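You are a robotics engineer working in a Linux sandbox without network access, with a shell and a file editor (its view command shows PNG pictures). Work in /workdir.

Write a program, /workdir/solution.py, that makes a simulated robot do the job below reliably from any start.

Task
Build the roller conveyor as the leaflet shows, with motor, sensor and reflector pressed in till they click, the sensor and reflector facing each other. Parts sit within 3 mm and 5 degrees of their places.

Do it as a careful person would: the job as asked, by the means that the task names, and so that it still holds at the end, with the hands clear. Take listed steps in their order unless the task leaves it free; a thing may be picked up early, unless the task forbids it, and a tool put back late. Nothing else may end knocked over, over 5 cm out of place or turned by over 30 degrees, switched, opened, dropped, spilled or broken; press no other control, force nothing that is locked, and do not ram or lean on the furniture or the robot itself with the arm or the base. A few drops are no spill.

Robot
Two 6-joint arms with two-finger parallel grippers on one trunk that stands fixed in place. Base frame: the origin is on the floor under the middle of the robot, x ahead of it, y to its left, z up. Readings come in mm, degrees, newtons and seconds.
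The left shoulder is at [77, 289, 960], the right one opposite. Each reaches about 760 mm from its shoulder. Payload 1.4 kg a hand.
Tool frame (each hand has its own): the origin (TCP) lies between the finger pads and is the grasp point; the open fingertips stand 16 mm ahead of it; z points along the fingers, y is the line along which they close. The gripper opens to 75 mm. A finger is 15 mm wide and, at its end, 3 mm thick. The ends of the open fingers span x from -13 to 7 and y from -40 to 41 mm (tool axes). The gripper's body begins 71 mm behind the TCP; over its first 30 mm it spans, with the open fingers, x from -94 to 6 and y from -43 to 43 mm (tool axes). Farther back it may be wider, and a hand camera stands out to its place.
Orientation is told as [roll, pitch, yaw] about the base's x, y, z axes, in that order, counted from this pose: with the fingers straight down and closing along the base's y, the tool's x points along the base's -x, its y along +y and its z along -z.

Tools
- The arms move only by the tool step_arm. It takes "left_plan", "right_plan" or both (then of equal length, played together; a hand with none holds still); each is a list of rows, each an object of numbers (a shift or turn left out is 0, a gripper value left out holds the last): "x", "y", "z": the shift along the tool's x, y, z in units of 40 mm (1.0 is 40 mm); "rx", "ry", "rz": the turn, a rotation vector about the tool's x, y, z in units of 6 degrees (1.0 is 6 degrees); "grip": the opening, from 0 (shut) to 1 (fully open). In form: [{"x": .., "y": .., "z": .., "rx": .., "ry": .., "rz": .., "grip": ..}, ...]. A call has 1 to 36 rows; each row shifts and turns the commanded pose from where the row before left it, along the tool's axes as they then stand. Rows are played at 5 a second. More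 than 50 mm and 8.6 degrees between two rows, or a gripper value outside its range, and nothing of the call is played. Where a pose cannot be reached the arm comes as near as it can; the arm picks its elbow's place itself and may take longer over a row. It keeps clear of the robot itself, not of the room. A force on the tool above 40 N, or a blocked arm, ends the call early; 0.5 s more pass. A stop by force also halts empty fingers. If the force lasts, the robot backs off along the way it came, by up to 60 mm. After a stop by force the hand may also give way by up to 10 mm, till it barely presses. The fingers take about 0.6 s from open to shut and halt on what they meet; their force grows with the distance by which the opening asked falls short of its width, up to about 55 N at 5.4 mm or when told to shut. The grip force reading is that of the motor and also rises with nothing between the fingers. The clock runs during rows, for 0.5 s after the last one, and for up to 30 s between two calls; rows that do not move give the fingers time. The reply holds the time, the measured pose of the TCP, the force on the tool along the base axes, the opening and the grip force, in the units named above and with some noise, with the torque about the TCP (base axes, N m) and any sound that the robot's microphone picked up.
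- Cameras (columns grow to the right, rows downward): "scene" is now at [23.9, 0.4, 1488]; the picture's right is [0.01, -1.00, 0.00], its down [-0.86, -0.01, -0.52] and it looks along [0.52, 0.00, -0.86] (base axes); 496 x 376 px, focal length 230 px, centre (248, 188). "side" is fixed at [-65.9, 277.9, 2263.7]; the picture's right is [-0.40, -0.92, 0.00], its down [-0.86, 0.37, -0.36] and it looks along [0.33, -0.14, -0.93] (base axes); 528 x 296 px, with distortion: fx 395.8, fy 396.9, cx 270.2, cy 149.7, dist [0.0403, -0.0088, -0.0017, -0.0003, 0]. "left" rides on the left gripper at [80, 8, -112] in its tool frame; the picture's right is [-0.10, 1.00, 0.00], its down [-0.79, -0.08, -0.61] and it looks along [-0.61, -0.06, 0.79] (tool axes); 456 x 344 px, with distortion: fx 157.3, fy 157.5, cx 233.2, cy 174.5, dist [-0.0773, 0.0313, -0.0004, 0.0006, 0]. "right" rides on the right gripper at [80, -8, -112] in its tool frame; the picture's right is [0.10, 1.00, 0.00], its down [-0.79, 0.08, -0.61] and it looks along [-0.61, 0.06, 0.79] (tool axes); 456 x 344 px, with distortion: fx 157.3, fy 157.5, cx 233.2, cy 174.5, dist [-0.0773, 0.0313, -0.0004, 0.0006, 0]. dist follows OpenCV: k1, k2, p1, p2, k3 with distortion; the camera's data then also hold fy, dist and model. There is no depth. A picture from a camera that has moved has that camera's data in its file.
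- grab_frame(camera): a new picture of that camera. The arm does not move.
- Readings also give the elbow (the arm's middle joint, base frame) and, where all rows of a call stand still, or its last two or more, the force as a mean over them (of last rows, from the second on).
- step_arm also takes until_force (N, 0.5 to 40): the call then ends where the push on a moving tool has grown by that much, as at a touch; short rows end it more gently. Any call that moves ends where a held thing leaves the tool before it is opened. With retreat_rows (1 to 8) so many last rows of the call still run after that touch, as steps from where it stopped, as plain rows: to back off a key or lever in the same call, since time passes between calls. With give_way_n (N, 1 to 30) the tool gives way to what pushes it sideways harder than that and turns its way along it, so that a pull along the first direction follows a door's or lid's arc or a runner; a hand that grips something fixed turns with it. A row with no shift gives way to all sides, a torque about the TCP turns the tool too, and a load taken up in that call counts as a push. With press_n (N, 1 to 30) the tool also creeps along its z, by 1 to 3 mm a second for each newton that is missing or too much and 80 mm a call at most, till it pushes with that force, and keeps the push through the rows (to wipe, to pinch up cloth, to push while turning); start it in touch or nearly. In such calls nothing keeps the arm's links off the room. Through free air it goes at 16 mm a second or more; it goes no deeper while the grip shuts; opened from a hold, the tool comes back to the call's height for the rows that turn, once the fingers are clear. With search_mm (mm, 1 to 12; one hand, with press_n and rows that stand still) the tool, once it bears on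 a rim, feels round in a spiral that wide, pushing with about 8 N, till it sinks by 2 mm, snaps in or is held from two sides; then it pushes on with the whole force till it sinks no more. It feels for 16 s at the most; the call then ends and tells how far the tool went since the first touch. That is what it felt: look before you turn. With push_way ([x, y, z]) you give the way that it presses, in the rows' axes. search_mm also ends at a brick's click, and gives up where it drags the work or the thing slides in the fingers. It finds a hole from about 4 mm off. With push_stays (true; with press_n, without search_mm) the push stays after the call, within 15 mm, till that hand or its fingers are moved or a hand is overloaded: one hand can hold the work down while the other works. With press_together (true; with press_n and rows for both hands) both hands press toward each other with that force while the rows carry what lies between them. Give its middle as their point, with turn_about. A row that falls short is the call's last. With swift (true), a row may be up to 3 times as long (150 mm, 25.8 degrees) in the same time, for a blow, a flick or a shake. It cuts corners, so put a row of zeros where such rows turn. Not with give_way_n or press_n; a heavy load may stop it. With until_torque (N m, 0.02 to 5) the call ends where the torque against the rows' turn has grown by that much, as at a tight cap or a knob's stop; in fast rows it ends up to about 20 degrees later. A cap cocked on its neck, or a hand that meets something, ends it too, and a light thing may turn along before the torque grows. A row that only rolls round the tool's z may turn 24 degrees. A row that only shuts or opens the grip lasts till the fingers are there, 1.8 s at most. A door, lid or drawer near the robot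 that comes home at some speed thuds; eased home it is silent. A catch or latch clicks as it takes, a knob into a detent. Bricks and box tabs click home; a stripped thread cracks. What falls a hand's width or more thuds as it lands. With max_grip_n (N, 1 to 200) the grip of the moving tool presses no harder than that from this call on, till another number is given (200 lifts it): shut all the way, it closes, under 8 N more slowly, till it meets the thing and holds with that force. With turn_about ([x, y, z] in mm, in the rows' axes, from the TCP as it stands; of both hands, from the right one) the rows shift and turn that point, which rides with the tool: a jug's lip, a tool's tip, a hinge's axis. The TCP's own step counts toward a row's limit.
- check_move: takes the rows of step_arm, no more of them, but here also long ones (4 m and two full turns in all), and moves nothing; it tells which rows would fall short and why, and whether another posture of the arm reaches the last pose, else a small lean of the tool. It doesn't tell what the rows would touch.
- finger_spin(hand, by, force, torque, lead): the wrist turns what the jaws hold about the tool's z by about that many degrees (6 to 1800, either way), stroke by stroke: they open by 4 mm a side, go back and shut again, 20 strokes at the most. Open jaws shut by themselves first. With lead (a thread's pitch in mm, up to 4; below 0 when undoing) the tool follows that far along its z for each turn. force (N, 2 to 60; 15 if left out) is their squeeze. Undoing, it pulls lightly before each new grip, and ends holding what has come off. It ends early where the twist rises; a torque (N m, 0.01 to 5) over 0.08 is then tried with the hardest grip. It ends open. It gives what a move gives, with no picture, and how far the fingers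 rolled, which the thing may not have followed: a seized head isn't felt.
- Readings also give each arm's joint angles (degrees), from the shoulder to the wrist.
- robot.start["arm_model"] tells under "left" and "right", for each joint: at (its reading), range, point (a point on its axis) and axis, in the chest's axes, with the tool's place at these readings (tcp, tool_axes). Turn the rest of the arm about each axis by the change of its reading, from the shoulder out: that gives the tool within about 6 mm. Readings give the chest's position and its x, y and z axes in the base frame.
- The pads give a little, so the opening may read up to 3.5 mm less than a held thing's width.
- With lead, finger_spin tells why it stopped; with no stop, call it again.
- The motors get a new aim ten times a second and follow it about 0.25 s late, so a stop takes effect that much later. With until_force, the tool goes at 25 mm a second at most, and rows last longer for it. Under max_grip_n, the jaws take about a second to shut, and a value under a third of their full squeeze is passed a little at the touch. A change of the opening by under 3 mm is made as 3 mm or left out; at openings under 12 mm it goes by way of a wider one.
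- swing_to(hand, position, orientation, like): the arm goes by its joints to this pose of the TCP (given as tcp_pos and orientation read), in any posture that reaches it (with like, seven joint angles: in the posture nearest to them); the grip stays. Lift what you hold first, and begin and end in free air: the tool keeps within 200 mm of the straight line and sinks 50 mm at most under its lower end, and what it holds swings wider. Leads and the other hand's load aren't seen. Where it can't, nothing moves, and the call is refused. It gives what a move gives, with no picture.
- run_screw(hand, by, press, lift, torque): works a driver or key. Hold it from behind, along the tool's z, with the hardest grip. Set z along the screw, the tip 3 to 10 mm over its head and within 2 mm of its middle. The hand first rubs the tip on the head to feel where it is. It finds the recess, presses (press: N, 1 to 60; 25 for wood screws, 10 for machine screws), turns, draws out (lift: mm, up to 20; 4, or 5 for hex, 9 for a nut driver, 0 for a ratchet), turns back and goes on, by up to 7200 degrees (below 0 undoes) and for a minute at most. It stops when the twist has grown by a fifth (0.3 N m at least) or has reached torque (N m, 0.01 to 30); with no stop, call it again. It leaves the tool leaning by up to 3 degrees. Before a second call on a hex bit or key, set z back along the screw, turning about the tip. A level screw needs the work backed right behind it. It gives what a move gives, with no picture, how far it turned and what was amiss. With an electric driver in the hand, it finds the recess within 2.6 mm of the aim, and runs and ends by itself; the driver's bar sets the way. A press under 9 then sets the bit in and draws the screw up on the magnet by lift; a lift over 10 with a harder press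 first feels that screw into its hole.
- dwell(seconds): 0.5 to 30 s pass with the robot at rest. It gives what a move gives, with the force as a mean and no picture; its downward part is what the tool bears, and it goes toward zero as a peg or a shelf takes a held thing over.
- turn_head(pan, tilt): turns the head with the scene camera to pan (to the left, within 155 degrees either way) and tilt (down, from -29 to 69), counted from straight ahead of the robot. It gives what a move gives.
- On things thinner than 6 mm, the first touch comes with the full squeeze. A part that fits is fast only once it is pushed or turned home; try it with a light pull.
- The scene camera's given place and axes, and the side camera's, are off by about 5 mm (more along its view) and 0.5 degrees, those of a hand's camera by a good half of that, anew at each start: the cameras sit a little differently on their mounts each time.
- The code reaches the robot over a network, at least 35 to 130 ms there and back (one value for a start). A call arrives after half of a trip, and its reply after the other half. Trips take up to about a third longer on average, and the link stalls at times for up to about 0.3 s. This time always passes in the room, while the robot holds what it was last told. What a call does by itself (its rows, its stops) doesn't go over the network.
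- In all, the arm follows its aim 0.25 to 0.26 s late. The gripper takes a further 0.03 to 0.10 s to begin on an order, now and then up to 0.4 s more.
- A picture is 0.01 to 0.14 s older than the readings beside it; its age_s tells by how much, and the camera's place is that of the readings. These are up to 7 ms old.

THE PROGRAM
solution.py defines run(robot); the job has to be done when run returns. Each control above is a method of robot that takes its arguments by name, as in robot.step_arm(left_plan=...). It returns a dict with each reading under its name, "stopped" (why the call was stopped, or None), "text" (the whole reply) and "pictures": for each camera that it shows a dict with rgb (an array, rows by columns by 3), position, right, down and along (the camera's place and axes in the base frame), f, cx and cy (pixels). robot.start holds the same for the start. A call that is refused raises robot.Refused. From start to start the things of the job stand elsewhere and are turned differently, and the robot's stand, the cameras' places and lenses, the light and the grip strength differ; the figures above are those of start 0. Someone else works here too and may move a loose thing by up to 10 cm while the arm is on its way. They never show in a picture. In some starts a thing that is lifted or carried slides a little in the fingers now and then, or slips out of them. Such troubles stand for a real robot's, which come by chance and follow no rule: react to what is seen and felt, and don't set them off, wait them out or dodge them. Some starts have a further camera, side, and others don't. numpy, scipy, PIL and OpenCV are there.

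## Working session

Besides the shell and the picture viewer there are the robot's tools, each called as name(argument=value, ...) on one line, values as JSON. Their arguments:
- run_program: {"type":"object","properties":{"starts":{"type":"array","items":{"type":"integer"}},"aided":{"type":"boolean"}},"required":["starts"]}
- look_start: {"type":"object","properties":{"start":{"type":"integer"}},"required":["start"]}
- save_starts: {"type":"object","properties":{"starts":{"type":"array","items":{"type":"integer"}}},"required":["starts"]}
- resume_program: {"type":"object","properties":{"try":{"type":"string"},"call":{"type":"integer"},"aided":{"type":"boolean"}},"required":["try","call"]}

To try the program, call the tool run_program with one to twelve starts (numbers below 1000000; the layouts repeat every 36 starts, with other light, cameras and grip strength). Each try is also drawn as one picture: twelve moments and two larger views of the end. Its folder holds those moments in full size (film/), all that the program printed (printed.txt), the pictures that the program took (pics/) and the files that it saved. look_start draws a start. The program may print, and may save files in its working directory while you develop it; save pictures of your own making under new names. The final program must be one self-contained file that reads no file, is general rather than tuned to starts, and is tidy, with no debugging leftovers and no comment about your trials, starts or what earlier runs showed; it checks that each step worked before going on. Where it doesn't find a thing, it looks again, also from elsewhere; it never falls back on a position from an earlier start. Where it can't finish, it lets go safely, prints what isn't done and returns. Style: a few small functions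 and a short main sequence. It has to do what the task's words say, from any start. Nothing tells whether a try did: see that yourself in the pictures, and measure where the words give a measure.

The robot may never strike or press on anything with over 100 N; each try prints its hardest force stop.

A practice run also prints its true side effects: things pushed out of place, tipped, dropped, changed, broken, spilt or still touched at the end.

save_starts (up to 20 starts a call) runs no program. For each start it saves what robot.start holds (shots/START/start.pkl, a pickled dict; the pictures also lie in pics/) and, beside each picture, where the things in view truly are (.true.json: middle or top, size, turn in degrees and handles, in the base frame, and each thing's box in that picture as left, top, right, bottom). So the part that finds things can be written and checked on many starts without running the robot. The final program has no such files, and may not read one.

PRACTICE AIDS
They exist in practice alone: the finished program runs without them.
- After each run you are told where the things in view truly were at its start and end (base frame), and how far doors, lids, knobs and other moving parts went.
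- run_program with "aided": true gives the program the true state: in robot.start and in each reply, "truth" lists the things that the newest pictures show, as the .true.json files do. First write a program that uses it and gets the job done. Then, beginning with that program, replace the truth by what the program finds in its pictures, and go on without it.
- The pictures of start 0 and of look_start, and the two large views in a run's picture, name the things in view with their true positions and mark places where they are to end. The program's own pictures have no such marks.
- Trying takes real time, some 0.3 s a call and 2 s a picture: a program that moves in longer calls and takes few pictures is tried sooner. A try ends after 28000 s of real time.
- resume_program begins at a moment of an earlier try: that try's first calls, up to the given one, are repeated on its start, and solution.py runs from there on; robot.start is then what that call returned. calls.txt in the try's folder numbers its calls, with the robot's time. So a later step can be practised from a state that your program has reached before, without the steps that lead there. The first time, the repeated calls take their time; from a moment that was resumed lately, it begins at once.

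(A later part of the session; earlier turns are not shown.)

```bash
cd /workdir; cat src/p6_hand.py src/p7_find.py
```

```text
# ---------------------------------------------------------------- an arm with its camera

def finger_edges(opening):
    """Points on the fingers' outlines, in the tool's frame."""
    rows = []
    for a, b, count in (((4.9, 2.9, 16), (5.3, 7.7, -11.3), 6), ((5.3, 7.7, -11.3), (5.4, 22.9, -48), 10),
                        ((-12.2, -0.14, 8.8), (-49, 1.9, -32), 12)):
        for side in (1, -1):
            ends = (np.array([a, b]) + [0, opening / 2, 0]) * [1, side, 1]
            step = (ends[1] - ends[0]) / count
            rows += [np.r_[ends[0] + (k + 0.5) * step, step / norm(step), norm(step), 1] for k in range(count)]
    rows = np.array(rows)
    return Edges(rows[:, :3], rows[:, 3:6], rows[:, 6], rows[:, 7])


Bulk = namedtuple('Bulk', 'bulk')


class Arm(Drive):
    """An arm whose readings are corrected by what its camera has seen. Poses and joints here are the true ones."""

    def __init__(self, robot, side):
        super().__init__(robot, side)
        self.chain = Chain(robot.start, side)
        self.mount = inv(self.model.pose(self.q)) @ camera_pose(robot.start['pictures'][side])
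        self.errors = np.zeros(24)    # joint offsets, their sag under the arm's weight, camera's and base's misplacement
        self.table = None            # the table's colour to this camera
        self.load = None             # the thing in the hand
        self.hold = None             # its pose in the tool's frame
        self.partner = None          # the other arm

    def true_joints(self, q, errors=None):
        errors = self.errors if errors is None else errors
        weight = self.model.levers(q, (self.model.pose(q) @ shift(-40, 0, -90))[..., :3, 3])[..., 2]
        return q + errors[:6] + errors[6:12] * weight / 400

    def camera(self, q, errors=None):
        errors = self.errors if errors is None else errors
        base = self.model.place @ twist(errors[18:]) @ inv(self.model.place)
        return base @ self.model.pose(self.true_joints(q, errors)) @ twist(errors[12:18]) @ self.mount

    def as_read(self, joints):
        q = joints - self.errors[:6]
        return q + joints - self.true_joints(q)

    @property
    def joints(self):
        return self.true_joints(self.q)

    @property
    def pose(self):
        return self.chain.pose(self.joints)

    @property
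    def held(self):
        return self.pose @ self.hold

    def balls(self, postures):
        return arm_balls(self.chain, np.array(postures), np.full(len(postures), self.width + 2))

    def body(self, postures, margin=0):
        """The room that this arm takes up in some postures, as a thing for the other arm to keep clear of."""
        upper = moved(self.chain.frames(postures[0])[1], np.array([(0, 0, z, 55.0) for z in (90, 180, 264)]))
        balls = np.r_[upper, self.balls(postures)[:, np.r_[:35, 35:85:4]].reshape(-1, 4)]
        return Thing(Bulk(np.c_[balls[:, :3], 0 * balls[:, :3], balls[:, 3] + margin]), np.eye(4))

    def look(self):
        """A view from the hand's camera, with both hands masked out."""
        view = View(self.robot.grab_frame(camera=self.side)['pictures'][self.side])
        q = self.model.solve(view.pose @ inv(self.mount))
        self.q = q if np.abs(q - self.q).max() < 3 else self.q
        view.q, view.opening, view.pose = self.q, self.width, self.camera(self.q)
        for side in (1, -1):
            finger = [(x, side * (self.width / 2 + y), z) for z, back, thick in [(16, -6, 3)] + FINGER[3:] + [(-58, -94, 26)]
                      for x in (back, 5.5) for y in (0, thick)]
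            view.outline(apply(self.pose, np.array(finger)), view.mask, grow=1)
        view.outline(apply(self.pose, box('black', (-94, 8), 46, (-101, -55)).corners), view.mask)
        view.cover(self.partner.balls([self.partner.joints])[0])
        return view

    def glide(self, poses, bend=None):
        """Move the tool through these poses."""
        path = self.chain.solve(np.array(poses))
        if np.isnan(path).any():
            raise Trouble(f'the {self.side} arm does not reach')
        self.follow(self.as_read(np.array(paced([self.joints, *path], 3))), bend=bend)

    def pressing(self, force):
        """The bend of the joints that makes the held part push with this force."""
        return self.bend(np.array(force, float), self.hold[:3, 3])

    def miss(self, goal, point):
        """The twist, about a point, that is still wanting to a pose."""
        return untwist(shift(*-point) @ goal @ inv(self.pose) @ shift(*point))

    def nudge(self, goal, point, arms):
        """Bring the tool near a pose, as judged at a point, with those joints that are worth their scatter."""
        scale = np.array([1, 1, 0.5, *arms])
        levers, miss = (self.chain.levers(self.joints, point) * scale).T * np.pi / 180, self.miss(goal, point) * scale
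        options = []
        for used in np.array(list(itertools.product((0, 1), repeat=6))[1:]):
            step = np.linalg.lstsq(levers * used, miss, rcond=None)[0]
            options.append((norm(levers @ step - miss) ** 2 + norm(levers * used * 0.1) ** 2, step))
        self.follow(paced([self.q, self.q + min(options, key=lambda option: option[0])[1]], 3))

    def settle(self, goal, point, within, arms=(60, 60, 80), tries=5):
        """Nudge the tool till it is near enough to a pose."""
        for _ in range(tries):
            if norm(self.miss(goal, point) * [1, 1, 0.5, *np.multiply(arms, 0.7)]) > within:
                self.nudge(goal, point, arms)

    def rise(self, height, opening=None):
        path = self.raised(self.joints, self.pose[2, 3] + height)
        self.follow(self.as_read(np.array(paced(path, 3))), opening)

    def raised(self, joints, height):
        """Postures that lift the tool straight up to a height, drawn in as far as the arm's length asks."""
        T, path = self.chain.pose(joints), [joints]
        inward = self.chain.base[:2] - T[:2, 3]
        pulls = np.outer(np.arange(0, 200, 3), inward / norm(inward)).T
        for rise in np.linspace(0, height - T[2, 3], max(0, int(np.ceil((height - T[2, 3]) / 35))) + 1)[1:]:
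            options = self.chain.solve(shift(*pulls, rise) @ T)
            path += list(np.clip(options[options[:, 2] > min(joints[2], -60)][:1], self.chain.low + 4, self.chain.high - 4))
        return path

    def tucked(self, joints):
        T = shift(*self.chain.base[:2], 0) @ turn('z', joints[0]) @ flat(340, 0, TABLE + 250, joints[5] * -1) @ DOWN
        return self.chain.solve(T)

    def route(self, goal, things):
        """The lowest way to these joints on which the arm and its load keep clear of all things."""
        options = [(height, ()) for height in (0, 90, 140, 190, 250)] + [(250, tucks) for tucks in ((0,), (1,), (0, 1))]
        best, partner = (-np.inf, None), self.partner.body([self.partner.joints])
        for height, tucks in options:
            up, down = self.raised(self.joints, TABLE + height), self.raised(goal, TABLE + height)[::-1]
            corners = [up[-1]] + [self.tucked((self.joints, goal)[i]) for i in tucks] + [down[0]]
            across = np.concatenate([np.linspace(a, b, int(np.abs(b - a).max() / 1.5) + 2)
                                     for a, b in zip(corners, corners[1:])])
            room = np.minimum(clearance(self.balls(across), things),
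                              clearance(self.balls([*up, *across[::2], *down]), [partner], 0).min())
            if self.load:
                room = np.minimum(room, clearance(moved(self.chain.pose(across) @ self.hold, self.load.kind.balls), things))
            if room.min() > best[0]:
                best = room.min(), paced(up, 5) + paced(corners) + paced(down, 5)
            if room.min() > 35:
                break
        if best[0] < 0:
            raise Trouble(f'no clear way for the {self.side} arm')
        return best[1]

    def travel(self, pose, things, opening=None):
        goal = self.chain.solve(pose)
        if np.isnan(goal).any():
            raise Trouble(f'the {self.side} arm does not reach')
        self.follow(self.as_read(np.array(self.route(goal, things))), opening)

    def rest_pose(self):
        side = np.sign(self.chain.base[1])
        return flat(200, 560 * side, 980, 60 * side) @ DOWN


def viewpoint(arm, points, distance, things, screens, swivel=0, slant=20, safety=25, across=None):
    """A clear and easy tool pose from which the camera sees some points past the screens, and its cost.

    The view is to come from a side (swivel), or else to cross another line of sight."""
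    target = points.mean(0)
    heading = np.degrees(np.arctan2(*(target - arm.chain.base)[1::-1]))
    yaw, pitch, aim, scale = (v.ravel() for v in np.meshgrid(range(-90, 91, 15), range(-56, 33, 8), (2, 12, 22), (1, 1.2, 1.5)))
    eye = shift(*arm.mount[:3, 3]) @ turn('y', -aim) @ shift(z=distance * scale)
    poses = shift(*target) @ turn('z', heading + yaw) @ turn('y', pitch) @ DOWN @ shift(*-eye[:, :3, 3].T)
    eyes = (poses @ arm.mount)[:, :3, 3]
    if across is None:
        cost = ((aim - pitch - slant) / 15) ** 2 + ((yaw - swivel) / 35) ** 2 + 10 * (scale - 1)
    else:
        cost = ((aim - pitch - slant) / 25) ** 2 + 12 * ((eyes - target) @ across / (distance * scale)) ** 2 + 5 * (scale - 1)
    cost += ((aim - 14) / 15) ** 2 + strain(arm.chain, arm.chain.solve(poses))
    some = np.argsort(cost)[:300 if across is None else 700]
    cost = cost[some] + effort(arm.chain, poses[some], 75, things, safety) + 12 * screened(eyes[some], points, screens)
    return poses[some[cost.argmin()]], cost.min()


# ---------------------------------------------------------------- calibration on the bed

ERROR_MEANS = np.r_[np.zeros(7), -0.25, -0.2, -0.6, -1.2, np.zeros(9), -3, 0, -0.014, 0]
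ERROR_SPREADS = np.r_[1.5, 0.8, 0.8, 2.5, 2.5, 2.5, 0.01, 0.2, 0.25, 0.3, 0.8, 0.01,
                      3, 3, 3, 0.004, 0.004, 0.004, 11, 9, 3, 0.006, 0.006, 1e-4]

Sighting = namedtuple('Sighting', 'q relative root')     # joints as read, the bed from the camera, and its weight


def root_of(information):
    return np.linalg.cholesky(information + 1e-9 * np.eye(6)).T


def sight_bed(view, bed, others):
    """Where the camera sees the bed, when the arm may still be some degrees off."""
    leeway, eye, fits = (15, 15, 15, 4, 4, 4), view.pose, []
    for a, b in sorted(itertools.product(range(-9, 10, 3), repeat=2), key=norm):
        view.pose = eye @ turn('x', a) @ turn('y', b)
        found = fit([view], [bed], bed.pose, leeway, COARSE, others)
        fits.append((found.quality * found.size, inv(found.motion) @ view.pose))
        if found.quality > 0.65 and found.size > 100:
            break
    view.pose = max(fits, key=lambda f: f[0])[1]
    found = fit([view], [bed], bed.pose, leeway, FINE, others)
    view.pose = inv(found.motion) @ view.pose
    return Sighting(view.q, inv(view.pose) @ bed.pose, root_of(found.information)) if found.quality > 0.55 else None


def sight_fingers(arm, views):
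    """How the camera sits on the hand, from the fingers' outlines: a twist and its weight."""
    views = [copy.copy(view) for view in views]
    for view in views:
        view.pose = arm.mount
    found = fit(views, [], np.eye(4), (2, 2, 3, 0.25, 0.25, 0.25), COARSE[2:] + FINE[3:],
                edges=[finger_edges(view.opening) for view in views])
    return untwist(inv(found.motion)), root_of(found.information) * np.sqrt(3 / len(views))


def calibrate(arm, sightings, fingers, bed):
    """Set the arm's errors so that it puts the bed where that is, from every viewpoint."""
    def misfit(errors):
        cameras = arm.camera(np.array([s.q for s in sightings]), errors)
        rows = [0.5 * s.root @ untwist(inv(camera @ s.relative) @ bed.pose) for s, camera in zip(sightings, cameras)]
        return np.concatenate(rows + [fingers[1] @ (errors[12:18] - fingers[0]), (errors - ERROR_MEANS) / ERROR_SPREADS])

    slopes = np.array([misfit(arm.errors + step) for step in np.diag(ERROR_SPREADS) / 100] - misfit(arm.errors)).T * 100
    for _ in range(8):
        rest = misfit(arm.errors)
        pull = slopes.T / np.sqrt(1 + (rest / 2) ** 2)
        arm.errors = arm.errors - ERROR_SPREADS * np.linalg.solve(pull @ slopes, pull @ rest)
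    arm.chain.place = arm.model.place @ twist(arm.errors[18:])


BED_VIEWS = [(360, 0, 20), (300, 60, 40), (300, -60, 40), (270, 70, 0), (270, -70, 0), (250, 0, 45), (250, 0, -5),
             (230, 90, 22), (230, -90, 22)]      # distance, swivel and slant


def learn_arm(arm, bed, things):
    """Look at the bed from all sides and calibrate the arm."""
    views, sightings = [], []
    for distance, swivel, slant in BED_VIEWS:
        pose, cost = viewpoint(arm, bed.middle[None], distance, things, [], swivel, slant, 20 if len(sightings) > 1 else 50)
        if np.isfinite(cost):
            arm.travel(pose, things)
            views.append(arm.look())
            sighting = sight_bed(views[-1], bed, [t for t in things if t is not bed])
            if sighting:
                sightings.append(sighting)
                calibrate(arm, sightings, sight_fingers(arm, views), bed)
    if len(sightings) < 4:
        raise Trouble(f'the {arm.side} camera does not find the bed')
    arm.table = table_colour(views)



# ---------------------------------------------------------------- finding things on the table

COLOURS = {      # lightness and its spread, redness and greenness (all as against the table's), and how telling it is
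    'table': (0, 0.1, 0, 0, 0), 'paper': (0.05, 0.2, -0.05, -0.01, 1), 'steel': (-0.4, 0.4, -0.04, -0.008, 0.5),
    'slate': (-0.7, 0.2, -0.09, -0.02, 3), 'black': (-1.4, 0.4, -0.05, -0.015, 0.8), 'wood': (-0.45, 0.3, 0.11, -0.01, 1),
    'yellow': (-0.35, 0.45, 0.28, 0.09, 1), 'red': (-0.9, 0.45, 0.35, -0.15, 1.5), 'orange': (-0.7, 0.45, 0.39, -0.07, 1.5),
    'green': (-0.7, 0.4, -0.14, 0.22, 3), 'blue': (-0.7, 0.45, -0.32, -0.09, 1.5)}
HOLDERS = CRADLE, STAND
WORK_AREA = np.array([(150, -620), (800, 680)])


def grid(area, step, z):
    x, y = np.meshgrid(*[np.arange(low, high, step) for low, high in area.T], indexing='ij')
    return np.dstack([x, y, 0 * x + z])


def table_colour(views):
    points = grid(WORK_AREA + [(80, 150), (-200, -150)], 20, TABLE).reshape(-1, 3)
    return np.median(np.concatenate([sample(v.rgb, v.pixels(points[unhidden(v, points, [])])) for v in views]), 0)


def likeness(rgb, colour):
    """How like a colour these pixels are, from 0 to 1; they are given in units of the table's colour."""
    light, spread, redness, greenness, _ = COLOURS[colour]
    r, g, b = np.moveaxis(rgb, -1, 0)
    total, hue = r + g + b + 0.15, complex(redness, greenness)
    off = ((r - b + 1j * (g - (r + b) / 2)) / total - hue) * np.exp(-1j * np.angle(hue))
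    along, across = off.real / (0.014 + 0.3 * abs(hue)), off.imag / (0.012 + 0.07 * abs(hue))
    return np.exp(-0.5 * (((np.log(total / 3.15) - light) / spread) ** 2 + along ** 2 + across ** 2))


def balance(view, table):
    """Give a view its colours in units of the table's, with broad light and shade evened out."""
    rgb = np.float32(view.rgb / table)
    grey = rgb.mean(2) + 1e-3
    bare = likeness(rgb / grey[..., None], 'table') * view.mask * np.minimum(grey, 1) ** 4
    shade = cv2.blur(bare * grey + 0.01, (41, 41)) / cv2.blur(bare + 0.01, (41, 41))
    view.tones = rgb / shade[..., None]


def evidence(view, pixels, feature):
    """For a colour: 1 where it shows, -1 on the bare table, else 0. For 'edge': the doubled direction of slopes."""
    if feature == 'edge':
        dx, dy = np.gradient(np.log(sample(view.light, pixels) @ np.ones(3, np.float32) + 12))
        return (dx + 1j * dy) ** 2 / (dx * dx + dy * dy + 0.01)
    rgb = sample(view.tones, pixels)
    return np.log((likeness(rgb, feature) + 0.05) / (likeness(rgb, 'table') + 0.05)) / 3


def table_rim(view):
    """Points all round the table's top."""
    points = grid(WORK_AREA + [(-50, -150), (250, 150)], 6, TABLE)
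    bare = np.uint8(likeness(sample(view.tones, view.pixels(points)), 'table') > 0.03)
    _, labels, stats, _ = cv2.connectedComponentsWithStats(cv2.erode(bare, np.ones((3, 3))))
    hull = cv2.convexHull(np.float32(points[labels == 1 + stats[1:, 4].argmax(), :2]))[:, 0]
    rim = np.linspace(hull, np.roll(hull, -1, 0), 20, axis=1).reshape(-1, 2)
    return np.c_[rim, np.full(len(rim), TABLE)]


def rivals(kind, things):
    """The things with which this kind cannot share a place: parts may lie on the wooden holders."""
    return [t for t in things if t.kind not in HOLDERS or kind in HOLDERS]


def unexplained(view, rim, things):
    """A mask of the pixels on the table that none of these things accounts for."""
    mask = cv2.fillPoly(0 * view.mask, [np.int32(view.pixels(rim))], 1) & view.mask
    for thing in things:
        for solid in thing.kind.shape.solids:
            corners = apply(thing.pose, solid.corners)
            if apply(inv(view.pose), corners)[:, 2].min() > 10:
                view.outline(corners, mask, grow=1)
    return mask


def probes(shape, rest):
    """Rows of a point, the feature to look for there, and its weight."""
    def some(rows, count):
        return rows[np.random.default_rng(0).permutation(len(rows))[:count]]

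    rows, shares = [], {c: COLOURS[c][4] for c in shape.colours}
    for colour, share in shares.items():
        points = some(shape.patches[shape.colours == colour, :3], 48 // len(shares))
        rows += [(point, colour, share / sum(shares.values()) / len(points)) for point in apply(rest, points)]
    edges = np.c_[apply(rest, shape.points), shape.tangents @ rest[:3, :3].T]
    edges = some(edges[np.abs(edges[:, 5]) < 0.1], 50)
    return rows + [(e[:3], 'edge', -complex(e[3], -e[4]) ** 2 * 1.2 / len(edges)) for e in edges]


def layer(views, masks, points, features):
    """Maps of the views' mean evidence for some features on a level grid of points."""
    maps, count = dict.fromkeys(features, 0), 1
    for view, mask in zip(views, masks):
        pixels = view.pixels(points)
        count += sample(view.mask, pixels, cv2.INTER_NEAREST)
        for feature in features:
            maps[feature] += sample(mask, pixels, cv2.INTER_NEAREST) * evidence(view, pixels, feature)
    return {f: np.complex64(m / count) for f, m in maps.items()}


def proposals(views, kind, area, rim, things, count):
    """Try a kind of thing in every resting pose within an area; return the likeliest distinct poses."""
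    radius, span = kind.shape.radius, 40 if kind is LEAFLET else 90 if kind.half_turn else 180
    step = max(4, radius / 28)
    margin = int(1.5 * norm(kind.shape.corners[:, :2], axis=1).max() / step) + int(kind.shape.corners.max() / step)
    spots, wide = grid(area, step, TABLE), grid(area + np.array([[-margin], [margin + 1]]) * step, step, TABLE)
    masks, found = [unexplained(view, rim, rivals(kind, things)) for view in views], []
    for rest in kind.rests:
        points, features, weights = (np.array(column) for column in zip(*probes(kind.shape, rest)))
        levels = np.round(points[:, 2] / (1.5 * step)) * 1.5 * step
        layers = {z: layer(views, masks, wide + [0, 0, z + 3], set(features[levels == z])) for z in set(levels)}
        for yaw in np.arange(-span, span, min(12, 80 * step / radius)):
            cells = np.round(apply(turn('z', yaw), points)[:, :2] / step).astype(int) + margin
            turned = np.complex64(weights * np.exp(-2j * np.radians(yaw) * (features == 'edge')))
            total = sum(layers[z][feature][i:i + spots.shape[0], j:j + spots.shape[1]] * weight
                        for (i, j), z, feature, weight in zip(cells, levels, features, turned)).real.copy()
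            peaks = np.flatnonzero(total == cv2.dilate(total, np.ones((5, 5))))
            found += [(total.flat[i], flat(*spots.reshape(-1, 3)[i], yaw) @ rest)
                      for i in peaks[np.argsort(-total.flat[peaks])[:4]]]
    chosen = []
    for _, pose in sorted(found, key=lambda f: -f[0]):
        if len(chosen) < count and all(distance(kind, pose, other) > 3 * step + 0.15 * radius for other in chosen):
            chosen.append(pose)
    return chosen


def distance(kind, A, B):
    """How far the corners of a thing move between two poses."""
    corners = kind.shape.corners
    return min(norm(apply(A @ turn('z', 180 * half), corners) - apply(B, corners), axis=1).max()
               for half in {0, kind.half_turn})


def rested(kind, pose, things):
    """The nearest pose in which a thing lies flat, on the table or on a wooden holder."""
    rest = min(kind.rests, key=lambda r: norm(r[2, :3] - pose[2, :3]))
    level = flat(0, 0, 0, yaw_of(pose @ inv(rest))) @ rest
    middle = apply(pose, kind.shape.middle[None])
    held = any(t.kind in HOLDERS and t.kind.shape.holds(apply(inv(t.pose), middle) * [1, 1, 0] + [0, 0, 1])[0]
               for t in things)
    return shift(*(middle - apply(level, kind.shape.middle[None]))[0, :2], TABLE + 8 * held) @ level


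def colour_support(view, thing, others):
    """The mean evidence for a thing's colours where a view shows its faces."""
    shape, support = thing.kind.shape, {}
    points, normals = apply(thing.pose, shape.patches[:, :3]), shape.patches[:, 3:6] @ thing.pose[:3, :3].T
    areas = np.maximum(((view.pose[:3, 3] - points) * normals).sum(1), 0) * shape.patches[:, 6]
    areas *= unhidden(view, points, [thing, *others])
    for colour in shape.colours:
        some = shape.colours == colour
        if colour not in support:
            support[colour] = evidence(view, view.pixels(points[some]), colour) @ areas[some] / (areas[some].sum() + 1e-9)
    return np.average([0.35, *support.values()], weights=[0.7] + [COLOURS[colour][4] for colour in support]) - 0.35


def examine(view, kind, pose, others):
    """Fit a resting thing to a view from about this pose; return it with a score from about 0 to 2."""
    thing = Thing(kind, rested(kind, pose, others))
    found = fit([view], [thing], shift(*thing.middle), (6, 6, 1.5, 0.5, 0.5, 500 / kind.shape.radius), COARSE[2:8], others)
    thing.pose = found.motion @ thing.pose
    crowded = clearance(moved(thing.pose, kind.balls), rivals(kind, others), 0) < -6
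    edges = visible_edges(view, [thing], others)
    shown = np.sqrt(edges.lengths @ edges.sizes / (kind.shape.lengths @ np.where(kind.shape.smooth, 0.1, 0.45)))
    return thing, (found.quality + colour_support(view, thing, others)) * shown - crowded


def judge(views, kind, pose, others):
    """Examine a pose in the three views that show it best."""
    points = apply(pose, kind.shape.points[::8])
    worth = np.array([unhidden(v, points, others).mean() * v.f[0] / norm(v.pose[:3, 3] - pose[:3, 3]) for v in views]) ** 2
    best = np.argsort(-worth)[:3]
    things, scores = zip(*[examine(views[i], kind, pose, others) for i in best])
    return things[np.argmax(scores * worth[best] ** 0.2)], np.average(scores, weights=worth[best] + 1e-9)


def find(views, kind, area, rim, others, count=4):
    """The best match for a kind of thing within an area, and its score."""
    found = [judge(views, kind, pose, others) for pose in proposals(views, kind, area, rim, others, count)]
    best = max(found, key=lambda f: f[1])
    return max([best] + [judge(views, kind, best[0].pose @ twin, others) for twin in kind.twins], key=lambda f: f[1])
```

```bash
cd /workdir; cat src/p8_cell.py; cat dev/harness.py dev/build.py dev/aid.py dev/e1.py dev/e2.py dev/z.py
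```

```text
# ---------------------------------------------------------------- keeping track of the table

STOCK = {BED: 1, LEAFLET: 1, RAIL: 2, CRADLE: 1, STAND: 1, STOP: 1, SENSOR: 1, REFLECTOR: 1, FRAME: 2, ROLLER: 4,
         DRIVE_ROLLER: 1, MOTOR: 1}


class Cell:
    """The arms, and all that is known to lie on the table."""

    def __init__(self, robot):
        self.robot, self.rim = robot, None
        self.arms = [Arm(robot, side) for side in ('left', 'right')]
        self.arms[0].partner, self.arms[1].partner = self.arms[::-1]
        self.things = [Thing(MOUNT, shift(z=820))]

    @property
    def chains(self):
        return [arm.chain for arm in self.arms]

    @property
    def bed(self):
        return next(t for t in self.things if t.kind is BED)

    @property
    def assembly(self):
        return [t for t in self.things if t.kind is BED or t.fitted]

    def besides(self, *things):
        return [t for t in self.things if t not in things]

    def lacking(self):
        return [kind for kind, count in STOCK.items() if sum(t.kind is kind for t in self.things) < count]

    def use(self, arm=None):
        """Park every arm but this one."""
        for other in self.arms:
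            if other is not arm and gap(other.pose, other.rest_pose())[0] > 40:
                other.travel(other.rest_pose(), self.things)
        return arm

    def look(self, arm):
        view = arm.look()
        balance(view, arm.table)
        return view

    def look_at(self, arm, points, distance, swivel=0, part=None):
        """A view of some points, or None if the arm has no way to get one."""
        pose, cost = viewpoint(arm, points, distance, self.things, self.besides(part), swivel)
        if np.isfinite(cost):
            self.use(arm).travel(pose, self.things, 75)
            return self.look(arm)

    def overview(self, pan=0):
        self.use()
        self.robot.turn_head(pan=pan, tilt=60)
        view = View(self.robot.grab_frame(camera='scene')['pictures']['scene'])
        balance(view, table_colour([view]))
        self.rim = table_rim(view) if self.rim is None else self.rim
        return view

    def gather(self, views, demands):
        """Add the lacking things that the views show, the clearest first."""
        for demand, kind in itertools.product(demands, STOCK):
            while kind in self.lacking():
                thing, score = find(views, kind, WORK_AREA, self.rim, self.things)
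                note('find', kind.name, demand, score, thing.middle, truth=thing)  #dbg
                if score < demand:
                    break
                self.things.append(thing)

    def blind_spots(self, views):
        """Points over the free table, the one that the views have shown least first."""
        points = grid(WORK_AREA + [(40, 80), (-60, -80)], 15, TABLE + 15).reshape(-1, 3)
        points = points[clearance(np.c_[points, np.zeros(len(points))][:, None], rivals(ROLLER, self.things), 0) > 10]
        seen = sum(unhidden(v, points, self.things) * (v.f[0] / norm(points - v.pose[:3, 3], axis=1)) ** 2 for v in views)
        near = np.exp(-(norm(points[:, None, :2] - points[None, :, :2], axis=2) / 30) ** 2)
        return points[np.argsort(-near @ (1 / (seen + 0.03)))]

    def complete(self):
        """Search the table, from ever new viewpoints, till no thing is lacking."""
        if not self.lacking():
            return
        views, tried = [self.overview()], []
        self.gather(views, (0.8, 0.65))
        while self.lacking() and len(tried) < 16:
            spot = next(p for p in self.blind_spots(views) if all(norm(p - other) > 90 for other in tried))
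            tried.append(spot)
            view = self.look_at(self.arms[int(spot[1] < 0)], spot + np.c_[circle(0, 0, 25, 8), np.zeros(8)], 290, (0, 45, -45)[len(tried) % 3])
            note('spot', spot, view is not None)  #dbg
            if view:
                views.append(view)
                self.gather([views[0], view], (0.7, 0.55))
        if set(self.lacking()) - set(HOLDERS):
            raise Trouble('not found: ' + ', '.join(kind.name for kind in self.lacking()))

    def refresh(self, view, part, twins=()):
        """Measure a part and its neighbours anew. Those that have gone are looked for nearby, else count as lacking."""
        def nearness(thing):
            return norm(thing.middle - part.middle) - thing.kind.shape.radius

        for thing in sorted(self.besides(*self.assembly), key=lambda t: t is not part):
            kind, others = thing.kind, self.besides(thing)
            shown = unhidden(view, apply(thing.pose, kind.shape.points[::4]), others).mean()
            if thing is not part and (kind in (MOUNT, LEAFLET) or nearness(thing) > 130 or shown < 0.7):
                continue
            found, score = examine(view, kind, thing.pose, others)
            if thing is part:
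                turned = [examine(view, kind, found.pose @ twin, others) for twin in twins]
                note('twins', score, [t[1] for t in turned])  #dbg
                found, score = max([(found, score)] + turned, key=lambda f: f[1])
            if score < 0.6:
                area = thing.middle[:2] + np.array([[-130], [130]])
                found, score = max((found, score), find([view], kind, area, self.rim, others), key=lambda f: f[1])
            note('refresh', kind.name, shown, score, distance(kind, thing.pose, found.pose), truth=found)  #dbg
            if score > 0.4:
                thing.pose = found.pose
            else:
                self.things.remove(thing)


def get_to_know(cell):
    """Find the things from above, calibrate both arms on the bed, and search for what is still lacking."""
    for arm in cell.arms:
        arm.swing(arm.model.solve(arm.rest_pose()))
    for pan in (0, 15, -15):
        if set(cell.lacking()) & {BED, LEAFLET, SENSOR, REFLECTOR}:
            cell.gather([cell.overview(pan)], (0.8, 0.65))
    if set(cell.lacking()) & {BED, LEAFLET}:
        raise Trouble('the bed and the leaflet are not both in sight')
    for arm in cell.arms:
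        learn_arm(cell.use(arm), cell.bed, cell.things)
    cell.complete()

import os; os.environ['OMP_NUM_THREADS']=os.environ['OPENBLAS_NUM_THREADS']='1'
import pickle,time,core,traceback,copyreg
from aid import *
from draw import draw
from PIL import Image
KN={k.name:k for k in vars(core).values() if isinstance(k,Kind)}
def kind_named(n): return KN[n]
copyreg.pickle(Kind,lambda k:(kind_named,(k.name,)))
class Rec:
    def __init__(s,r,n=0): s.r=r; s.start=r.start; s.Refused=r.Refused; s.n=n; s.t=0; s.truth=[]; s.pic=None
    def __reduce__(s): return (str,('robot',))
    def __getattr__(s,k):
        def f(**a):
            r=getattr(s.r,k)(**a); s.n+=1; s.t=r.get('time_s',s.t)
            if k=='grab_frame': s.truth=r.get('truth') or []
            x=r['text']
            odd=[l for l in x.splitlines() if l.strip() and not l.startswith(('left_','right_','chest','head pan','time','left joints','right joints','stops so far'))]
            if odd and k!='grab_frame': core.note('EVENT',k,odd)
            return r
        return f
def fmt(a):
    if isinstance(a,np.ndarray):
        if a.shape==(6,): a=np.r_[a[:3],np.degrees(a[3:])]
        return '['+' '.join(f'{v:.1f}' for v in a.ravel())+']'
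    if isinstance(a,(float,np.floating)): return f'{a:.2f}'
    if isinstance(a,list): return '['+' '.join(map(fmt,a))+']'
    return str(a)
def setup(robot,n=0):
    R=Rec(robot,n); f=open('notes.txt','w'); os.makedirs('ov',exist_ok=True); os.makedirs('dump',exist_ok=True)
    def note(*a,truth=None,view=None,dump=None):
        s=' '.join(map(fmt,a))
        if truth is not None:
            C=[t for t in things_of(R.truth) if t.kind is truth.kind]
            if C: s+=' off '+fmt(min((truth.middle-t.middle for t in C),key=norm))
        if view is not None and a[0] in('bed','check'):
            T=things_of(R.truth); part=view[1][0]; bed=next(t for t in view[1] if t.kind is BED)
            tb=[t for t in T if t.kind is BED]; tp=[t for t in T if t.kind is part.kind]
            if tb and tp:
                tp=min(tp,key=lambda t:norm(t.middle-part.middle)); t=apply(inv(tb[0].pose),tp.middle[None])[0]
                s+=' true '+fmt(t)+' err '+fmt(apply(inv(bed.pose),part.middle[None])[0]-t)
        if view is not None:
            try: Image.fromarray(draw(view[0],view[1],s=2,crop=False)[::-1,::-1]).save(f'ov/{R.n:04d}_{a[0]}.jpg',quality=88)
            except Exception as e: s+=f' (draw {e})'
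            v=copy.copy(view[0]); v.light=v.tones=None
            pickle.dump((v,view[1],dump,R.truth),open(f'dump/{R.n:04d}_{a[0]}.pkl','wb'))
        print(R.n,f'{R.t:.0f}s',s,file=f,flush=True)
    g=open('trace.txt','w')
    def trace(a,part,r):
        z=lambda v:' '.join(f'{x:.2f}' for x in v)
        print(R.n,a.side[0],len(part)-1,'q',z(a.q),'lag',z(a.aim-a.q),'bias',z(a.bias),'F',r[a.side+'_force'],'w',a.width,file=g,flush=True)
        if r['stopped'] or 'out of reach' in r['text']: print(part.round(1),file=g,flush=True)
    core.note=note; core.trace=trace; core.print=lambda *a:None; return R
def job(robot,resume=None,upto=13,troubles=4):
    if resume:
        cell,first,n=pickle.load(open(resume,'rb')); R=setup(robot,n); cell.robot=R
        for a in cell.arms: a.robot=R
    else: R=setup(robot); cell=Cell(R); first=-1
    rec=core.recover; count=[0]
    def recover(c):
        count[0]+=1
        if count[0]>troubles: raise SystemError('too many troubles')
        rec(c)
    core.recover=recover
    try:
        for i in range(first,upto):
            if i<0: get_to_know(cell); continue
            pickle.dump((cell,i,R.n),open(f'step{i}.pkl','wb')); core.note('STEP',i,STEPS[i].kind.name)
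            count[0]=0; install(cell,STEPS[i])
        print('built',round(time.process_time()))
    except (Trouble,SystemError) as t: print('not finished:',i,t); return
    cell.use()
import glob,sys
src=''.join(open(f).read() for f in sorted(glob.glob('/workdir/src/p*.py')))
open('/workdir/dev/core.py','w').write(src+'\n\ndef note(*a,**k): pass\ndef trace(*a,**k): pass\n')
open('/workdir/dev/final.py','w').write(''.join(l for l in src.splitlines(True) if not l.rstrip().endswith('#dbg')))
from core import *
KINDS={'conveyor bed':BED,'drive roller':DRIVE_ROLLER,'steel roller':ROLLER,'end stop':STOP,'gear motor':MOTOR,'guide rail':RAIL,'light sensor':SENSOR,'reflector':REFLECTOR,'post stand':STAND,'roller cradle':CRADLE,'side frame':FRAME}
def thing_of(t,side=1):
    k=KINDS.get(t['name'],LEAFLET); c=t['centre']; z=t['foot_top_z'][0]; y=t['yaw']
    if k in(ROLLER,DRIVE_ROLLER): T=flat(*c,y+90)
    elif k is FRAME: T=flat(c[0],c[1],z,y+180)@shift(y=-11.5)
    elif k is MOTOR:
        T=flat(*c,y-90)@turn('x',side*t['tilt'])@shift(-8.5,0,-17)
    elif k in(STOP,SENSOR,REFLECTOR): T=flat(c[0],c[1],z,y+(90 if k is SENSOR else -90))
    elif k is BED: T=flat(c[0],c[1],z+11.3,y)
    elif k is LEAFLET: T=flat(c[0],c[1],740,y+90)@shift(-96)
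    else: T=flat(c[0],c[1],z,y)
    return Thing(k,T)
def things_of(truth,side=1): return [thing_of(t,side) for t in truth]
import sys,glob,pickle
from harness import *
def rel(run):
    for f in sorted(glob.glob(f'/workdir/runs/{run}/dump/*_bed.pkl')+glob.glob(f'/workdir/runs/{run}/dump/*_check.pkl')):
        v,things,d,truth=pickle.load(open(f,'rb')); T=things_of(truth)
        part=things[0]; bed=next(t for t in things if t.kind is BED)
        tb=[t for t in T if t.kind is BED]; tp=[t for t in T if t.kind is part.kind]
        if not tb or not tp: print(f[-14:],'none'); continue
        tp=min(tp,key=lambda t:norm(t.middle-part.middle))
        e=apply(inv(bed.pose),part.middle[None])[0]; t=apply(inv(tb[0].pose),tp.middle[None])[0]
        print(f.split('/')[-1],part.kind.name,'est',fmt(e),'true',fmt(t),'err',fmt(e-t),'yaw',fmt(yaw_of(inv(bed.pose)@part.pose)),fmt(yaw_of(inv(tb[0].pose)@tp.pose)))
if __name__=='__main__':
    for r in sys.argv[1:]: rel(r)
from harness import *
from PIL import Image
import glob
def load(run,call,tag):
    v,things,d,truth=pickle.load(open(f'/workdir/runs/{run}/dump/{call:04d}_{tag}.pkl','rb'))
    if v.rgb is None:
        grabs=[int(l.split()[0]) for l in open(f'/workdir/runs/{run}/calls.txt') if 'grab_frame' in l]
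        P=[p for p in sorted(glob.glob(f'/workdir/runs/{run}/pics/*.png')) if '/000_' not in p]
        v.rgb=np.array(Image.open(P[grabs.index(call)]).convert('RGB'))
    v.light=cv2.GaussianBlur(255*(v.rgb.astype(np.float32)/255)**2,(0,0),.6)
    return v,things,truth
def zoom(v,things,s=8,m=25,group=None):
    uv=v.pixels(apply(things[0].pose,things[0].kind.shape.corners)); lo=np.maximum(uv.min(0)-m,0).astype(int)*s; hi=(uv.max(0)+m).astype(int)*s
    return [draw(v,g,s=s,crop=False)[lo[1]:hi[1],lo[0]:hi[0]][::-1,::-1] for g in ([],things)]
if __name__=='__main__':
    from sheet import sheet
    ims=[]
    for r,c in (('017_start14',118),('017_start24',67)):
        v,t,_=load(r,c,'bed'); ims+=zoom(v,t,s=7,m=18)
    sheet([np.ascontiguousarray(i) for i in ims],'/workdir/view/a.png',2,1,False)
import sys
from e2 import *
from sheet import sheet
def show(run,items,s=4,m=45,cols=4,both=False):
    ims=[]
    for c,t in items:
        v,things,_=load(run,c,t); z=zoom(v,things,s,m); ims+=z if both else z[1:]
    sheet([np.ascontiguousarray(i) for i in ims],'/workdir/view/a.png',cols,1,False)
if __name__=='__main__':
    show(sys.argv[1],[(int(a.split('_')[0]),a.split('_')[1]) for a in sys.argv[5:]],int(sys.argv[2]),int(sys.argv[3]),int(sys.argv[4]))
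```

```bash
cd /workdir; cat src/p9_work.py
```

```text
# ---------------------------------------------------------------- handling the parts

Step = namedtuple('Step', 'kind seat entry tilt')      # entry: how far above its seat a part begins to go in
STEPS = ([Step(MOTOR, flat(-80, 0, 0, 90), 4.6, 3)]
         + [Step(FRAME, flat(0, y, 0, yaw), 13, 0) for y, yaw in ((46, 0), (-46, 180))]
         + [Step(ROLLER if x > -80 else DRIVE_ROLLER, flat(x, 0, 45.2, 90), 24, 0) for x in SLOTS]
         + [Step(RAIL, flat(0, y, 58.8, 0), 11, 0) for y in (46, -46)]
         + [Step(STOP, flat(106, 0, 28.7, 90), 30, 0),
            Step(SENSOR, flat(40, -88, 0, 90), 12.2, 7), Step(REFLECTOR, flat(40, 88, 0, -90), 12.2, 7)])


def seats_of(cell, step):
    """The poses in which a part is at home. Those that rest on the frames follow the frames' play."""
    seat = cell.bed.pose @ step.seat
    plays = [untwist(inv(seat) @ t.pose @ inv(cell.bed.pose @ t.seat) @ seat) for t in cell.assembly
             if t.kind is FRAME and step.seat[2, 3] > 0 and abs(t.seat[1, 3] - step.seat[1, 3]) < 50]
    if plays:
        seat = seat @ twist(np.mean(plays, 0) * [1, 1, 0, 0, 0, 1])
    rolls = LEANS if step.kind in (ROLLER, DRIVE_ROLLER) else [0]
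    return np.array([seat @ turn('z', 180 * half) @ turn('x', roll) for half in {0, step.kind.half_turn} for roll in rolls])


def hover_over(arm, tool, least, opening, things):
    """Travel to the lowest pose over this one that leaves room all round."""
    path = np.array(arm.raised(arm.chain.solve(shift(z=least) @ tool), tool[2, 3] + 160))
    if np.isnan(path).any():
        raise Trouble(f'the {arm.side} arm does not reach')
    room = clearance(arm_balls(arm.chain, path, np.full(len(path), opening)), things)
    arm.travel(arm.chain.pose(path[np.minimum(room, 12).argmax()]), things, None if arm.load else opening)


def lower(arm, tool, height, bend=None):
    """Move straight to a height over a tool pose."""
    arm.glide(shift(z=np.linspace(arm.pose[2, 3] - tool[2, 3], height, 4)[1:]) @ tool, bend)


def choose(cell, step):
    """Take a close look at the handiest part for a step, and plan how to grasp it."""
    seats = seats_of(cell, step)
    seated = put_costs(cell.chains, step.kind, seats, cell.things).min(0)
    parts = [t for t in cell.things if t.kind is step.kind and not t.fitted]
    takes = [best_take(cell.chains, t, np.minimum(seated, REGRASP + 3), cell.besides(t)) for t in parts]
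    part, take = min(zip(parts, takes), key=lambda pair: pair[1].cost)
    for arm in cell.arms[::-1] if take.arm else cell.arms:
        view = cell.look_at(arm, part.spots(), 170 + part.kind.shape.radius / 2, part=part)
        if view:
            cell.refresh(view, part, part.kind.twins)
            break
    if set(cell.lacking()) - set(HOLDERS):
        raise Trouble('something has been moved')
    take = plan_take(cell.chains, part, seats, cell.besides(part))
    note('take', part.kind.name, take.cost, take.arm, take.grasp, take.opening)  #dbg
    if take.tool is None:
        raise Trouble(f'no way to grasp the {part.kind.name}')
    return part, take


def close_in(cell, arm, part, take):
    """Bring the open fingers round a part, looking as the hand comes down."""
    expected, planned = part.pose, inv(part.pose) @ take.tool
    hover_over(arm, take.tool, 65, take.opening, cell.things)
    views = [cell.look(arm)]
    cell.refresh(views[0], part)
    if part not in cell.things or norm(apply(part.pose, part.kind.shape.corners) - apply(expected, part.kind.shape.corners), axis=1).max() > 22:
        raise Trouble(f'the {part.kind.name} is not where it was')
    for height in (30, 0):
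        tool = part.pose @ planned
        lower(arm, tool, height)
        arm.settle(shift(z=height) @ tool, tool[:3, 3], 2.2, (30, 30, 30), 3)
        views.append(cell.look(arm))
        for some in (views[-1:], views):
            found = fit(some, [part], shift(*part.middle), (3, 3, 2, 0.5, 0.5, 3), COARSE[2:], cell.besides(part))
            note('close', height, found.quality, found.size, untwist(shift(*-part.middle) @ found.motion @ shift(*part.middle)), view=(views[-1], [part]) if len(some) == 1 else None)  #dbg
            if found.quality < 0.3:
                raise Trouble(f'the {part.kind.name} is not where it was')
        part.pose = found.motion @ part.pose
    tool = part.pose @ planned
    arm.settle(tool, tool[:3, 3], 2.2, (30, 30, 30), 3)
    return tool


def pick(cell, part, take):
    """Grasp a part, lift it, and see how it sits in the fingers."""
    arm, kind = cell.use(cell.arms[take.arm]), part.kind
    tool = close_in(cell, arm, part, take)
    slack = untwist(inv(arm.pose) @ tool) * [1, 0, 1, 0, 1, 0]
    arm.grip(0)
    note('gripped', arm.width, kind.widths[take.grasp], arm.miss(tool, tool[:3, 3]))  #dbg
    if not -5 < arm.width - kind.widths[take.grasp] < 2:
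        raise Trouble(f'the {kind.name} is not in the fingers as it should be')
    cell.things.remove(part)
    arm.load, arm.hold = part, twist(slack) @ inv(kind.grips[take.grasp])
    arm.rise(45)
    sight_load(arm, [cell.look(arm)], cell.things, 1.5)
    return arm


def sight_load(arm, views, others, sideways, tool=None):
    """Measure how the part sits between the pads, where it may have slid down or swung round."""
    tool, part = arm.pose if tool is None else tool, arm.load
    frame, part.pose = tool @ shift(z=PAD) @ turn('y', np.degrees(np.arctan2(-tool[2, 0], -tool[2, 2]))), tool @ arm.hold
    found = fit(views, [part], frame, (sideways, 0.7, 3, 0.7, 3, 0.7), COARSE[1:] + FINE[-1:], others)
    note('load', found.quality, found.size, untwist(inv(frame) @ found.motion @ frame), arm.width, view=(views[0], [Thing(part.kind, found.motion @ part.pose)]))  #dbg
    if found.quality < 0.25:
        raise Trouble(f'the {part.kind.name} does not show in the fingers')
    part.pose = found.motion @ part.pose
    arm.hold = inv(tool) @ part.pose


def let_go(cell, arm):
    part, arm.load = arm.load, None
    cell.things.append(part)
    arm.relax()
    arm.grip(opened(arm.width + 1.5, 4))
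    arm.rise(50)


def set_down(cell, arm, place):
    """Lower the held part onto the table till it touches, and let go."""
    hover_over(arm, place @ inv(arm.hold), 35, arm.width, cell.things)
    sight_load(arm, [cell.look(arm)], cell.things, 0.3)
    tool = place @ inv(arm.hold)
    lower(arm, tool, 6)
    arm.settle(shift(z=5) @ tool, tool[:3, 3], 2, (60, 60, 80))
    for depth in (2, 6, 10):
        lower(arm, tool, -depth, 0)
        note('down', depth, arm.miss(tool, tool[:3, 3]))  #dbg
        if arm.pose[2, 3] > tool[2, 3] - depth + 3:
            break
    arm.load.pose = rested(arm.load.kind, place, [])
    let_go(cell, arm)


def watch(cell, arm, seat):
    """Bring the other arm's camera to see the held part at its seat from the side. Return the arms that see it."""
    tools = shift(z=np.array([15, 80])) @ seat @ inv(arm.hold)
    postures = [arm.joints, *np.where(np.isnan(arm.chain.solve(tools)), arm.joints, arm.chain.solve(tools))]
    part = Thing(arm.load.kind, tools[0] @ arm.hold)
    sight, things = part.middle - (tools[0] @ arm.mount)[:3, 3], [*cell.things, arm.load]
    pose, cost = viewpoint(arm.partner, part.spots(24), 215, things + [arm.body(postures, 25)],
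                           cell.things + [arm.body(postures[1:2])], slant=50, across=sight / norm(sight))
    eye = part.middle - (pose @ arm.partner.mount)[:3, 3]  #dbg
    note('watch', cost, norm(eye), np.degrees(np.arccos(eye @ sight / norm(eye) / norm(sight))))  #dbg
    if np.isinf(cost):
        return [arm]
    arm.partner.travel(pose, things, 75)
    return [arm, arm.partner]


def sight_assembly(cell, arms, part):
    """A view from each arm, set right by the assembly in it, and the motion from the first arm's world to the true one."""
    views, motions, assembly = [cell.look(arm) for arm in arms], [], cell.assembly
    for view in views:
        found = fit([view], assembly, shift(*part.middle), (4, 4, 4, 1, 1, 1), COARSE[1:], [part, *cell.besides(part, *assembly)])
        note('view', found.quality, found.size, untwist(shift(*-part.middle) @ found.motion @ shift(*part.middle)))  #dbg
        if found.quality < 0.35:
            raise Trouble('the bed is not where it was')
        motions.append(inv(found.motion))
        view.pose = motions[-1] @ view.pose
    for frame in [t for t in assembly if t.kind is FRAME]:
        frame.pose = cell.bed.pose @ frame.seat
        frame.pose = fit(views, [frame], frame.pose, (1, 1, 0.1, 0.2, 0.1, 0.5), FINE, [part, *cell.besides(part, frame)]).motion @ frame.pose
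    return views, motions[0]


class Fitting:
    """Puts the part that an arm holds into one of a step's seats."""

    def __init__(self, cell, arm, step, index):
        self.cell, self.arm, self.step, self.index = cell, arm, step, index
        self.part, self.seat = arm.load, seats_of(cell, step)[index]
        hover_over(arm, self.seat @ inv(arm.hold), step.entry + 22, arm.width, cell.things)
        self.part.pose, arm.clicked = arm.held, False
        self.arms = watch(cell, arm, self.seat)

    def sight(self):
        """Measure the part in the fingers, and where the seat lies for this arm."""
        arm, self.part.pose = self.arm, self.arm.held
        views, motion = sight_assembly(self.cell, self.arms, self.part)
        sight_load(arm, views, self.cell.things, 3 if len(views) > 1 else 0.3, motion @ arm.pose)
        self.seat = inv(motion) @ seats_of(self.cell, self.step)[self.index]
        for i, view in enumerate(views):  #dbg
            note('bed' if i == 0 else 'side', self.offset() if i == 0 else '', view=(view, [self.part] + self.cell.assembly))  #dbg

    def offset(self):  #dbg
        return untwist(inv(self.seat) @ self.arm.held)  #dbg
  #dbg
    def heights(self):
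        """How far the part's corners are above their places."""
        corners = self.part.kind.shape.corners
        return apply(self.arm.held, corners)[:, 2] - apply(self.seat, corners)[:, 2]

    def lower(self, offset, height, bend=None):
        lower(self.arm, self.seat @ offset @ inv(self.arm.hold), height, bend)

    def line_up(self, offset):
        """Hold the part just over its entry, at an offset from its seat."""
        arm, height = self.arm, self.step.entry + 6
        self.sight()
        if self.heights().mean() > height + 8:
            self.lower(offset, height + 2)
            self.sight()
        goal = shift(z=height) @ self.seat @ offset @ inv(arm.hold)
        arm.settle(goal, arm.held[:3, 3], 1.2, (30, 30, max(25, 0.65 * self.part.kind.shape.corners[:, 0].max())), 3)
        note('aimed', arm.miss(goal, arm.held[:3, 3]))  #dbg

    def drop_in(self, attempt):
        """Lower the part straight into its seat, on later attempts a little aside."""
        offset = shift(*np.array([np.cos(2.4 * attempt), np.sin(2.4 * attempt)]) * 0.35 * np.sqrt(max(attempt - 2, 0)))
        self.line_up(offset)
        self.lower(offset, self.step.entry - 6, 0)
        note('lowered', self.offset(), self.step.entry)  #dbg
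        if self.heights().mean() > self.step.entry - 2:
            return False
        self.lower(np.eye(4), -4, 0)
        self.sight()
        note('seated', self.heights().min(), self.heights().max())  #dbg
        return self.heights().mean() < 2.5 and self.heights().max() < 5

    def slide_in(self, attempt):
        """Set the part's foot down with a corner in its socket, slide it into that corner, stand it up and press."""
        arm, step, corners = self.arm, self.step, np.array([45, 135, 225, 315])
        offsets = turn('z', corners) @ shift(-step.tilt / 3.5) @ turn('y', step.tilt) @ turn('z', -corners)
        ways = (self.seat @ turn('z', corners))[:, :3, 0]
        cost = effort(arm.chain, shift(z=step.entry) @ self.seat @ offsets @ inv(arm.hold), arm.width, self.cell.things, 0)
        cost -= ways @ (self.seat[:3, 3] - arm.chain.base) / 125
        best = np.argsort(cost)[attempt // 2 % max(1, min(np.isfinite(cost).sum(), 2))]
        note('corner', cost, best)  #dbg
        self.line_up(offsets[best])
        self.lower(offsets[best], step.entry - 3, 0)
        note('landed', self.offset(), step.entry)  #dbg
        arm.push(arm.pressing(2.2 * ways[best] - [0, 0, 2]))
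        note('slid', self.offset())  #dbg
        upright = untwist(inv(arm.held) @ shift(*arm.held[:3, 3] - self.seat[:3, 3]) @ self.seat)
        arm.glide([arm.held @ twist(share * upright) @ inv(arm.hold) for share in (0.33, 0.67, 1)],
                  arm.pressing(ways[best] - [0, 0, 3]))
        note('upright', self.offset())  #dbg
        if step.entry > 8:
            arm.push(arm.pressing(0.5 * ways[best] - [0, 0, 4]))
        self.sight()
        note('sunk', self.heights().min(), self.heights().max())  #dbg
        return self.heights().mean() < 0.75 * step.entry and self.press_home()

    def press_home(self):
        """Press on the part, harder and harder, till it clicks."""
        for force in (12, 18, 24, 30):
            with contextlib.suppress(Trouble):
                if not self.arm.clicked:
                    self.arm.push(self.arm.pressing((0, 0, -force)))
                    note('press', force, self.offset())  #dbg
        return self.arm.clicked

    def insert(self):
        """Get the part in. Where it stays on a rim, lift it and try again."""
        for attempt in range(12):
            if (self.slide_in if self.step.tilt else self.drop_in)(attempt):
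                return
            self.arm.relax()
            self.arm.rise(self.step.entry + 9 - self.heights().min())
        raise Trouble(f'the {self.part.kind.name} does not go in')

    def check(self):
        """Measure the part that has been let go against the bed, and count it as fitted if it is at home."""
        cell, part = self.cell, self.part
        part.pose = seat = seats_of(cell, self.step)[self.index]
        views, _ = sight_assembly(cell, self.arms, part)
        found = fit(views, [part], seat, (1.5, 1.5, 1.5, 1, 1, 1), COARSE[2:], cell.besides(part))
        part.pose, part.seat = found.motion @ seat, inv(cell.bed.pose) @ seat
        part.fitted = self.arm.clicked or found.quality > 0.35 and distance(part.kind, part.pose, seat) < 3.5
        note('check', part.fitted, found.quality, found.size, untwist(inv(seat) @ part.pose), view=(views[-1], [part] + cell.assembly))  #dbg


def deliver(cell, arm, step):
    """Take the held part to its seat, or to a place on the table from which a better grasp leads there."""
    part, seats = arm.load, seats_of(cell, step)
    tool, opening = inv(arm.hold), opened(arm.width, 4)
    direct = effort(arm.chain, seats @ tool, opening, cell.things, 0)
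    cell.use(arm)
    if direct.min() > REGRASP:
        seated = put_costs(cell.chains, part.kind, seats, cell.things).min(0)
        places, onward, _ = detours(cell.chains, part, seated, cell.things)
        indirect = onward + effort(arm.chain, places @ tool, opening, cell.things, 0)
        note('detour', direct.min(), indirect.min())  #dbg
        if indirect.min() < direct.min():
            return set_down(cell, arm, places[indirect.argmin()])
    if np.isinf(direct.min()):
        raise Trouble(f'no way to put the {part.kind.name} down')
    fitting = Fitting(cell, arm, step, direct.argmin())
    fitting.insert()
    let_go(cell, arm)
    fitting.check()


def recover(cell):
    """After a mishap: get the hands up, and keep in them only what is really there."""
    for arm in cell.arms:
        if arm.pose[2, 3] < TABLE + 130:
            arm.relax()
            if not arm.load and arm.width < 70:
                arm.grip(opened(arm.width, 5))
            arm.rise(60)
        if arm.load and arm.width < 1.5:
            arm.load = None


def install(cell, step):
    goal = len(cell.assembly) + 1
    for _ in range(10):
        try:
            arm = next((arm for arm in cell.arms if arm.load), None)
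            if not arm:
                cell.complete()
                arm = pick(cell, *choose(cell, step))
            deliver(cell, arm, step)
        except Trouble as trouble:
            print('trying again:', trouble)
            note('TROUBLE', trouble)  #dbg
            recover(cell)
        if len(cell.assembly) == goal:
            return
    raise Trouble(f'the {step.kind.name} is not in its place')


def run(robot):
    cell = Cell(robot)
    try:
        get_to_know(cell)
        for step in STEPS:
            install(cell, step)
        print('the conveyor is built')
    except Trouble as trouble:
        print('not finished:', trouble)
    cell.use()
```

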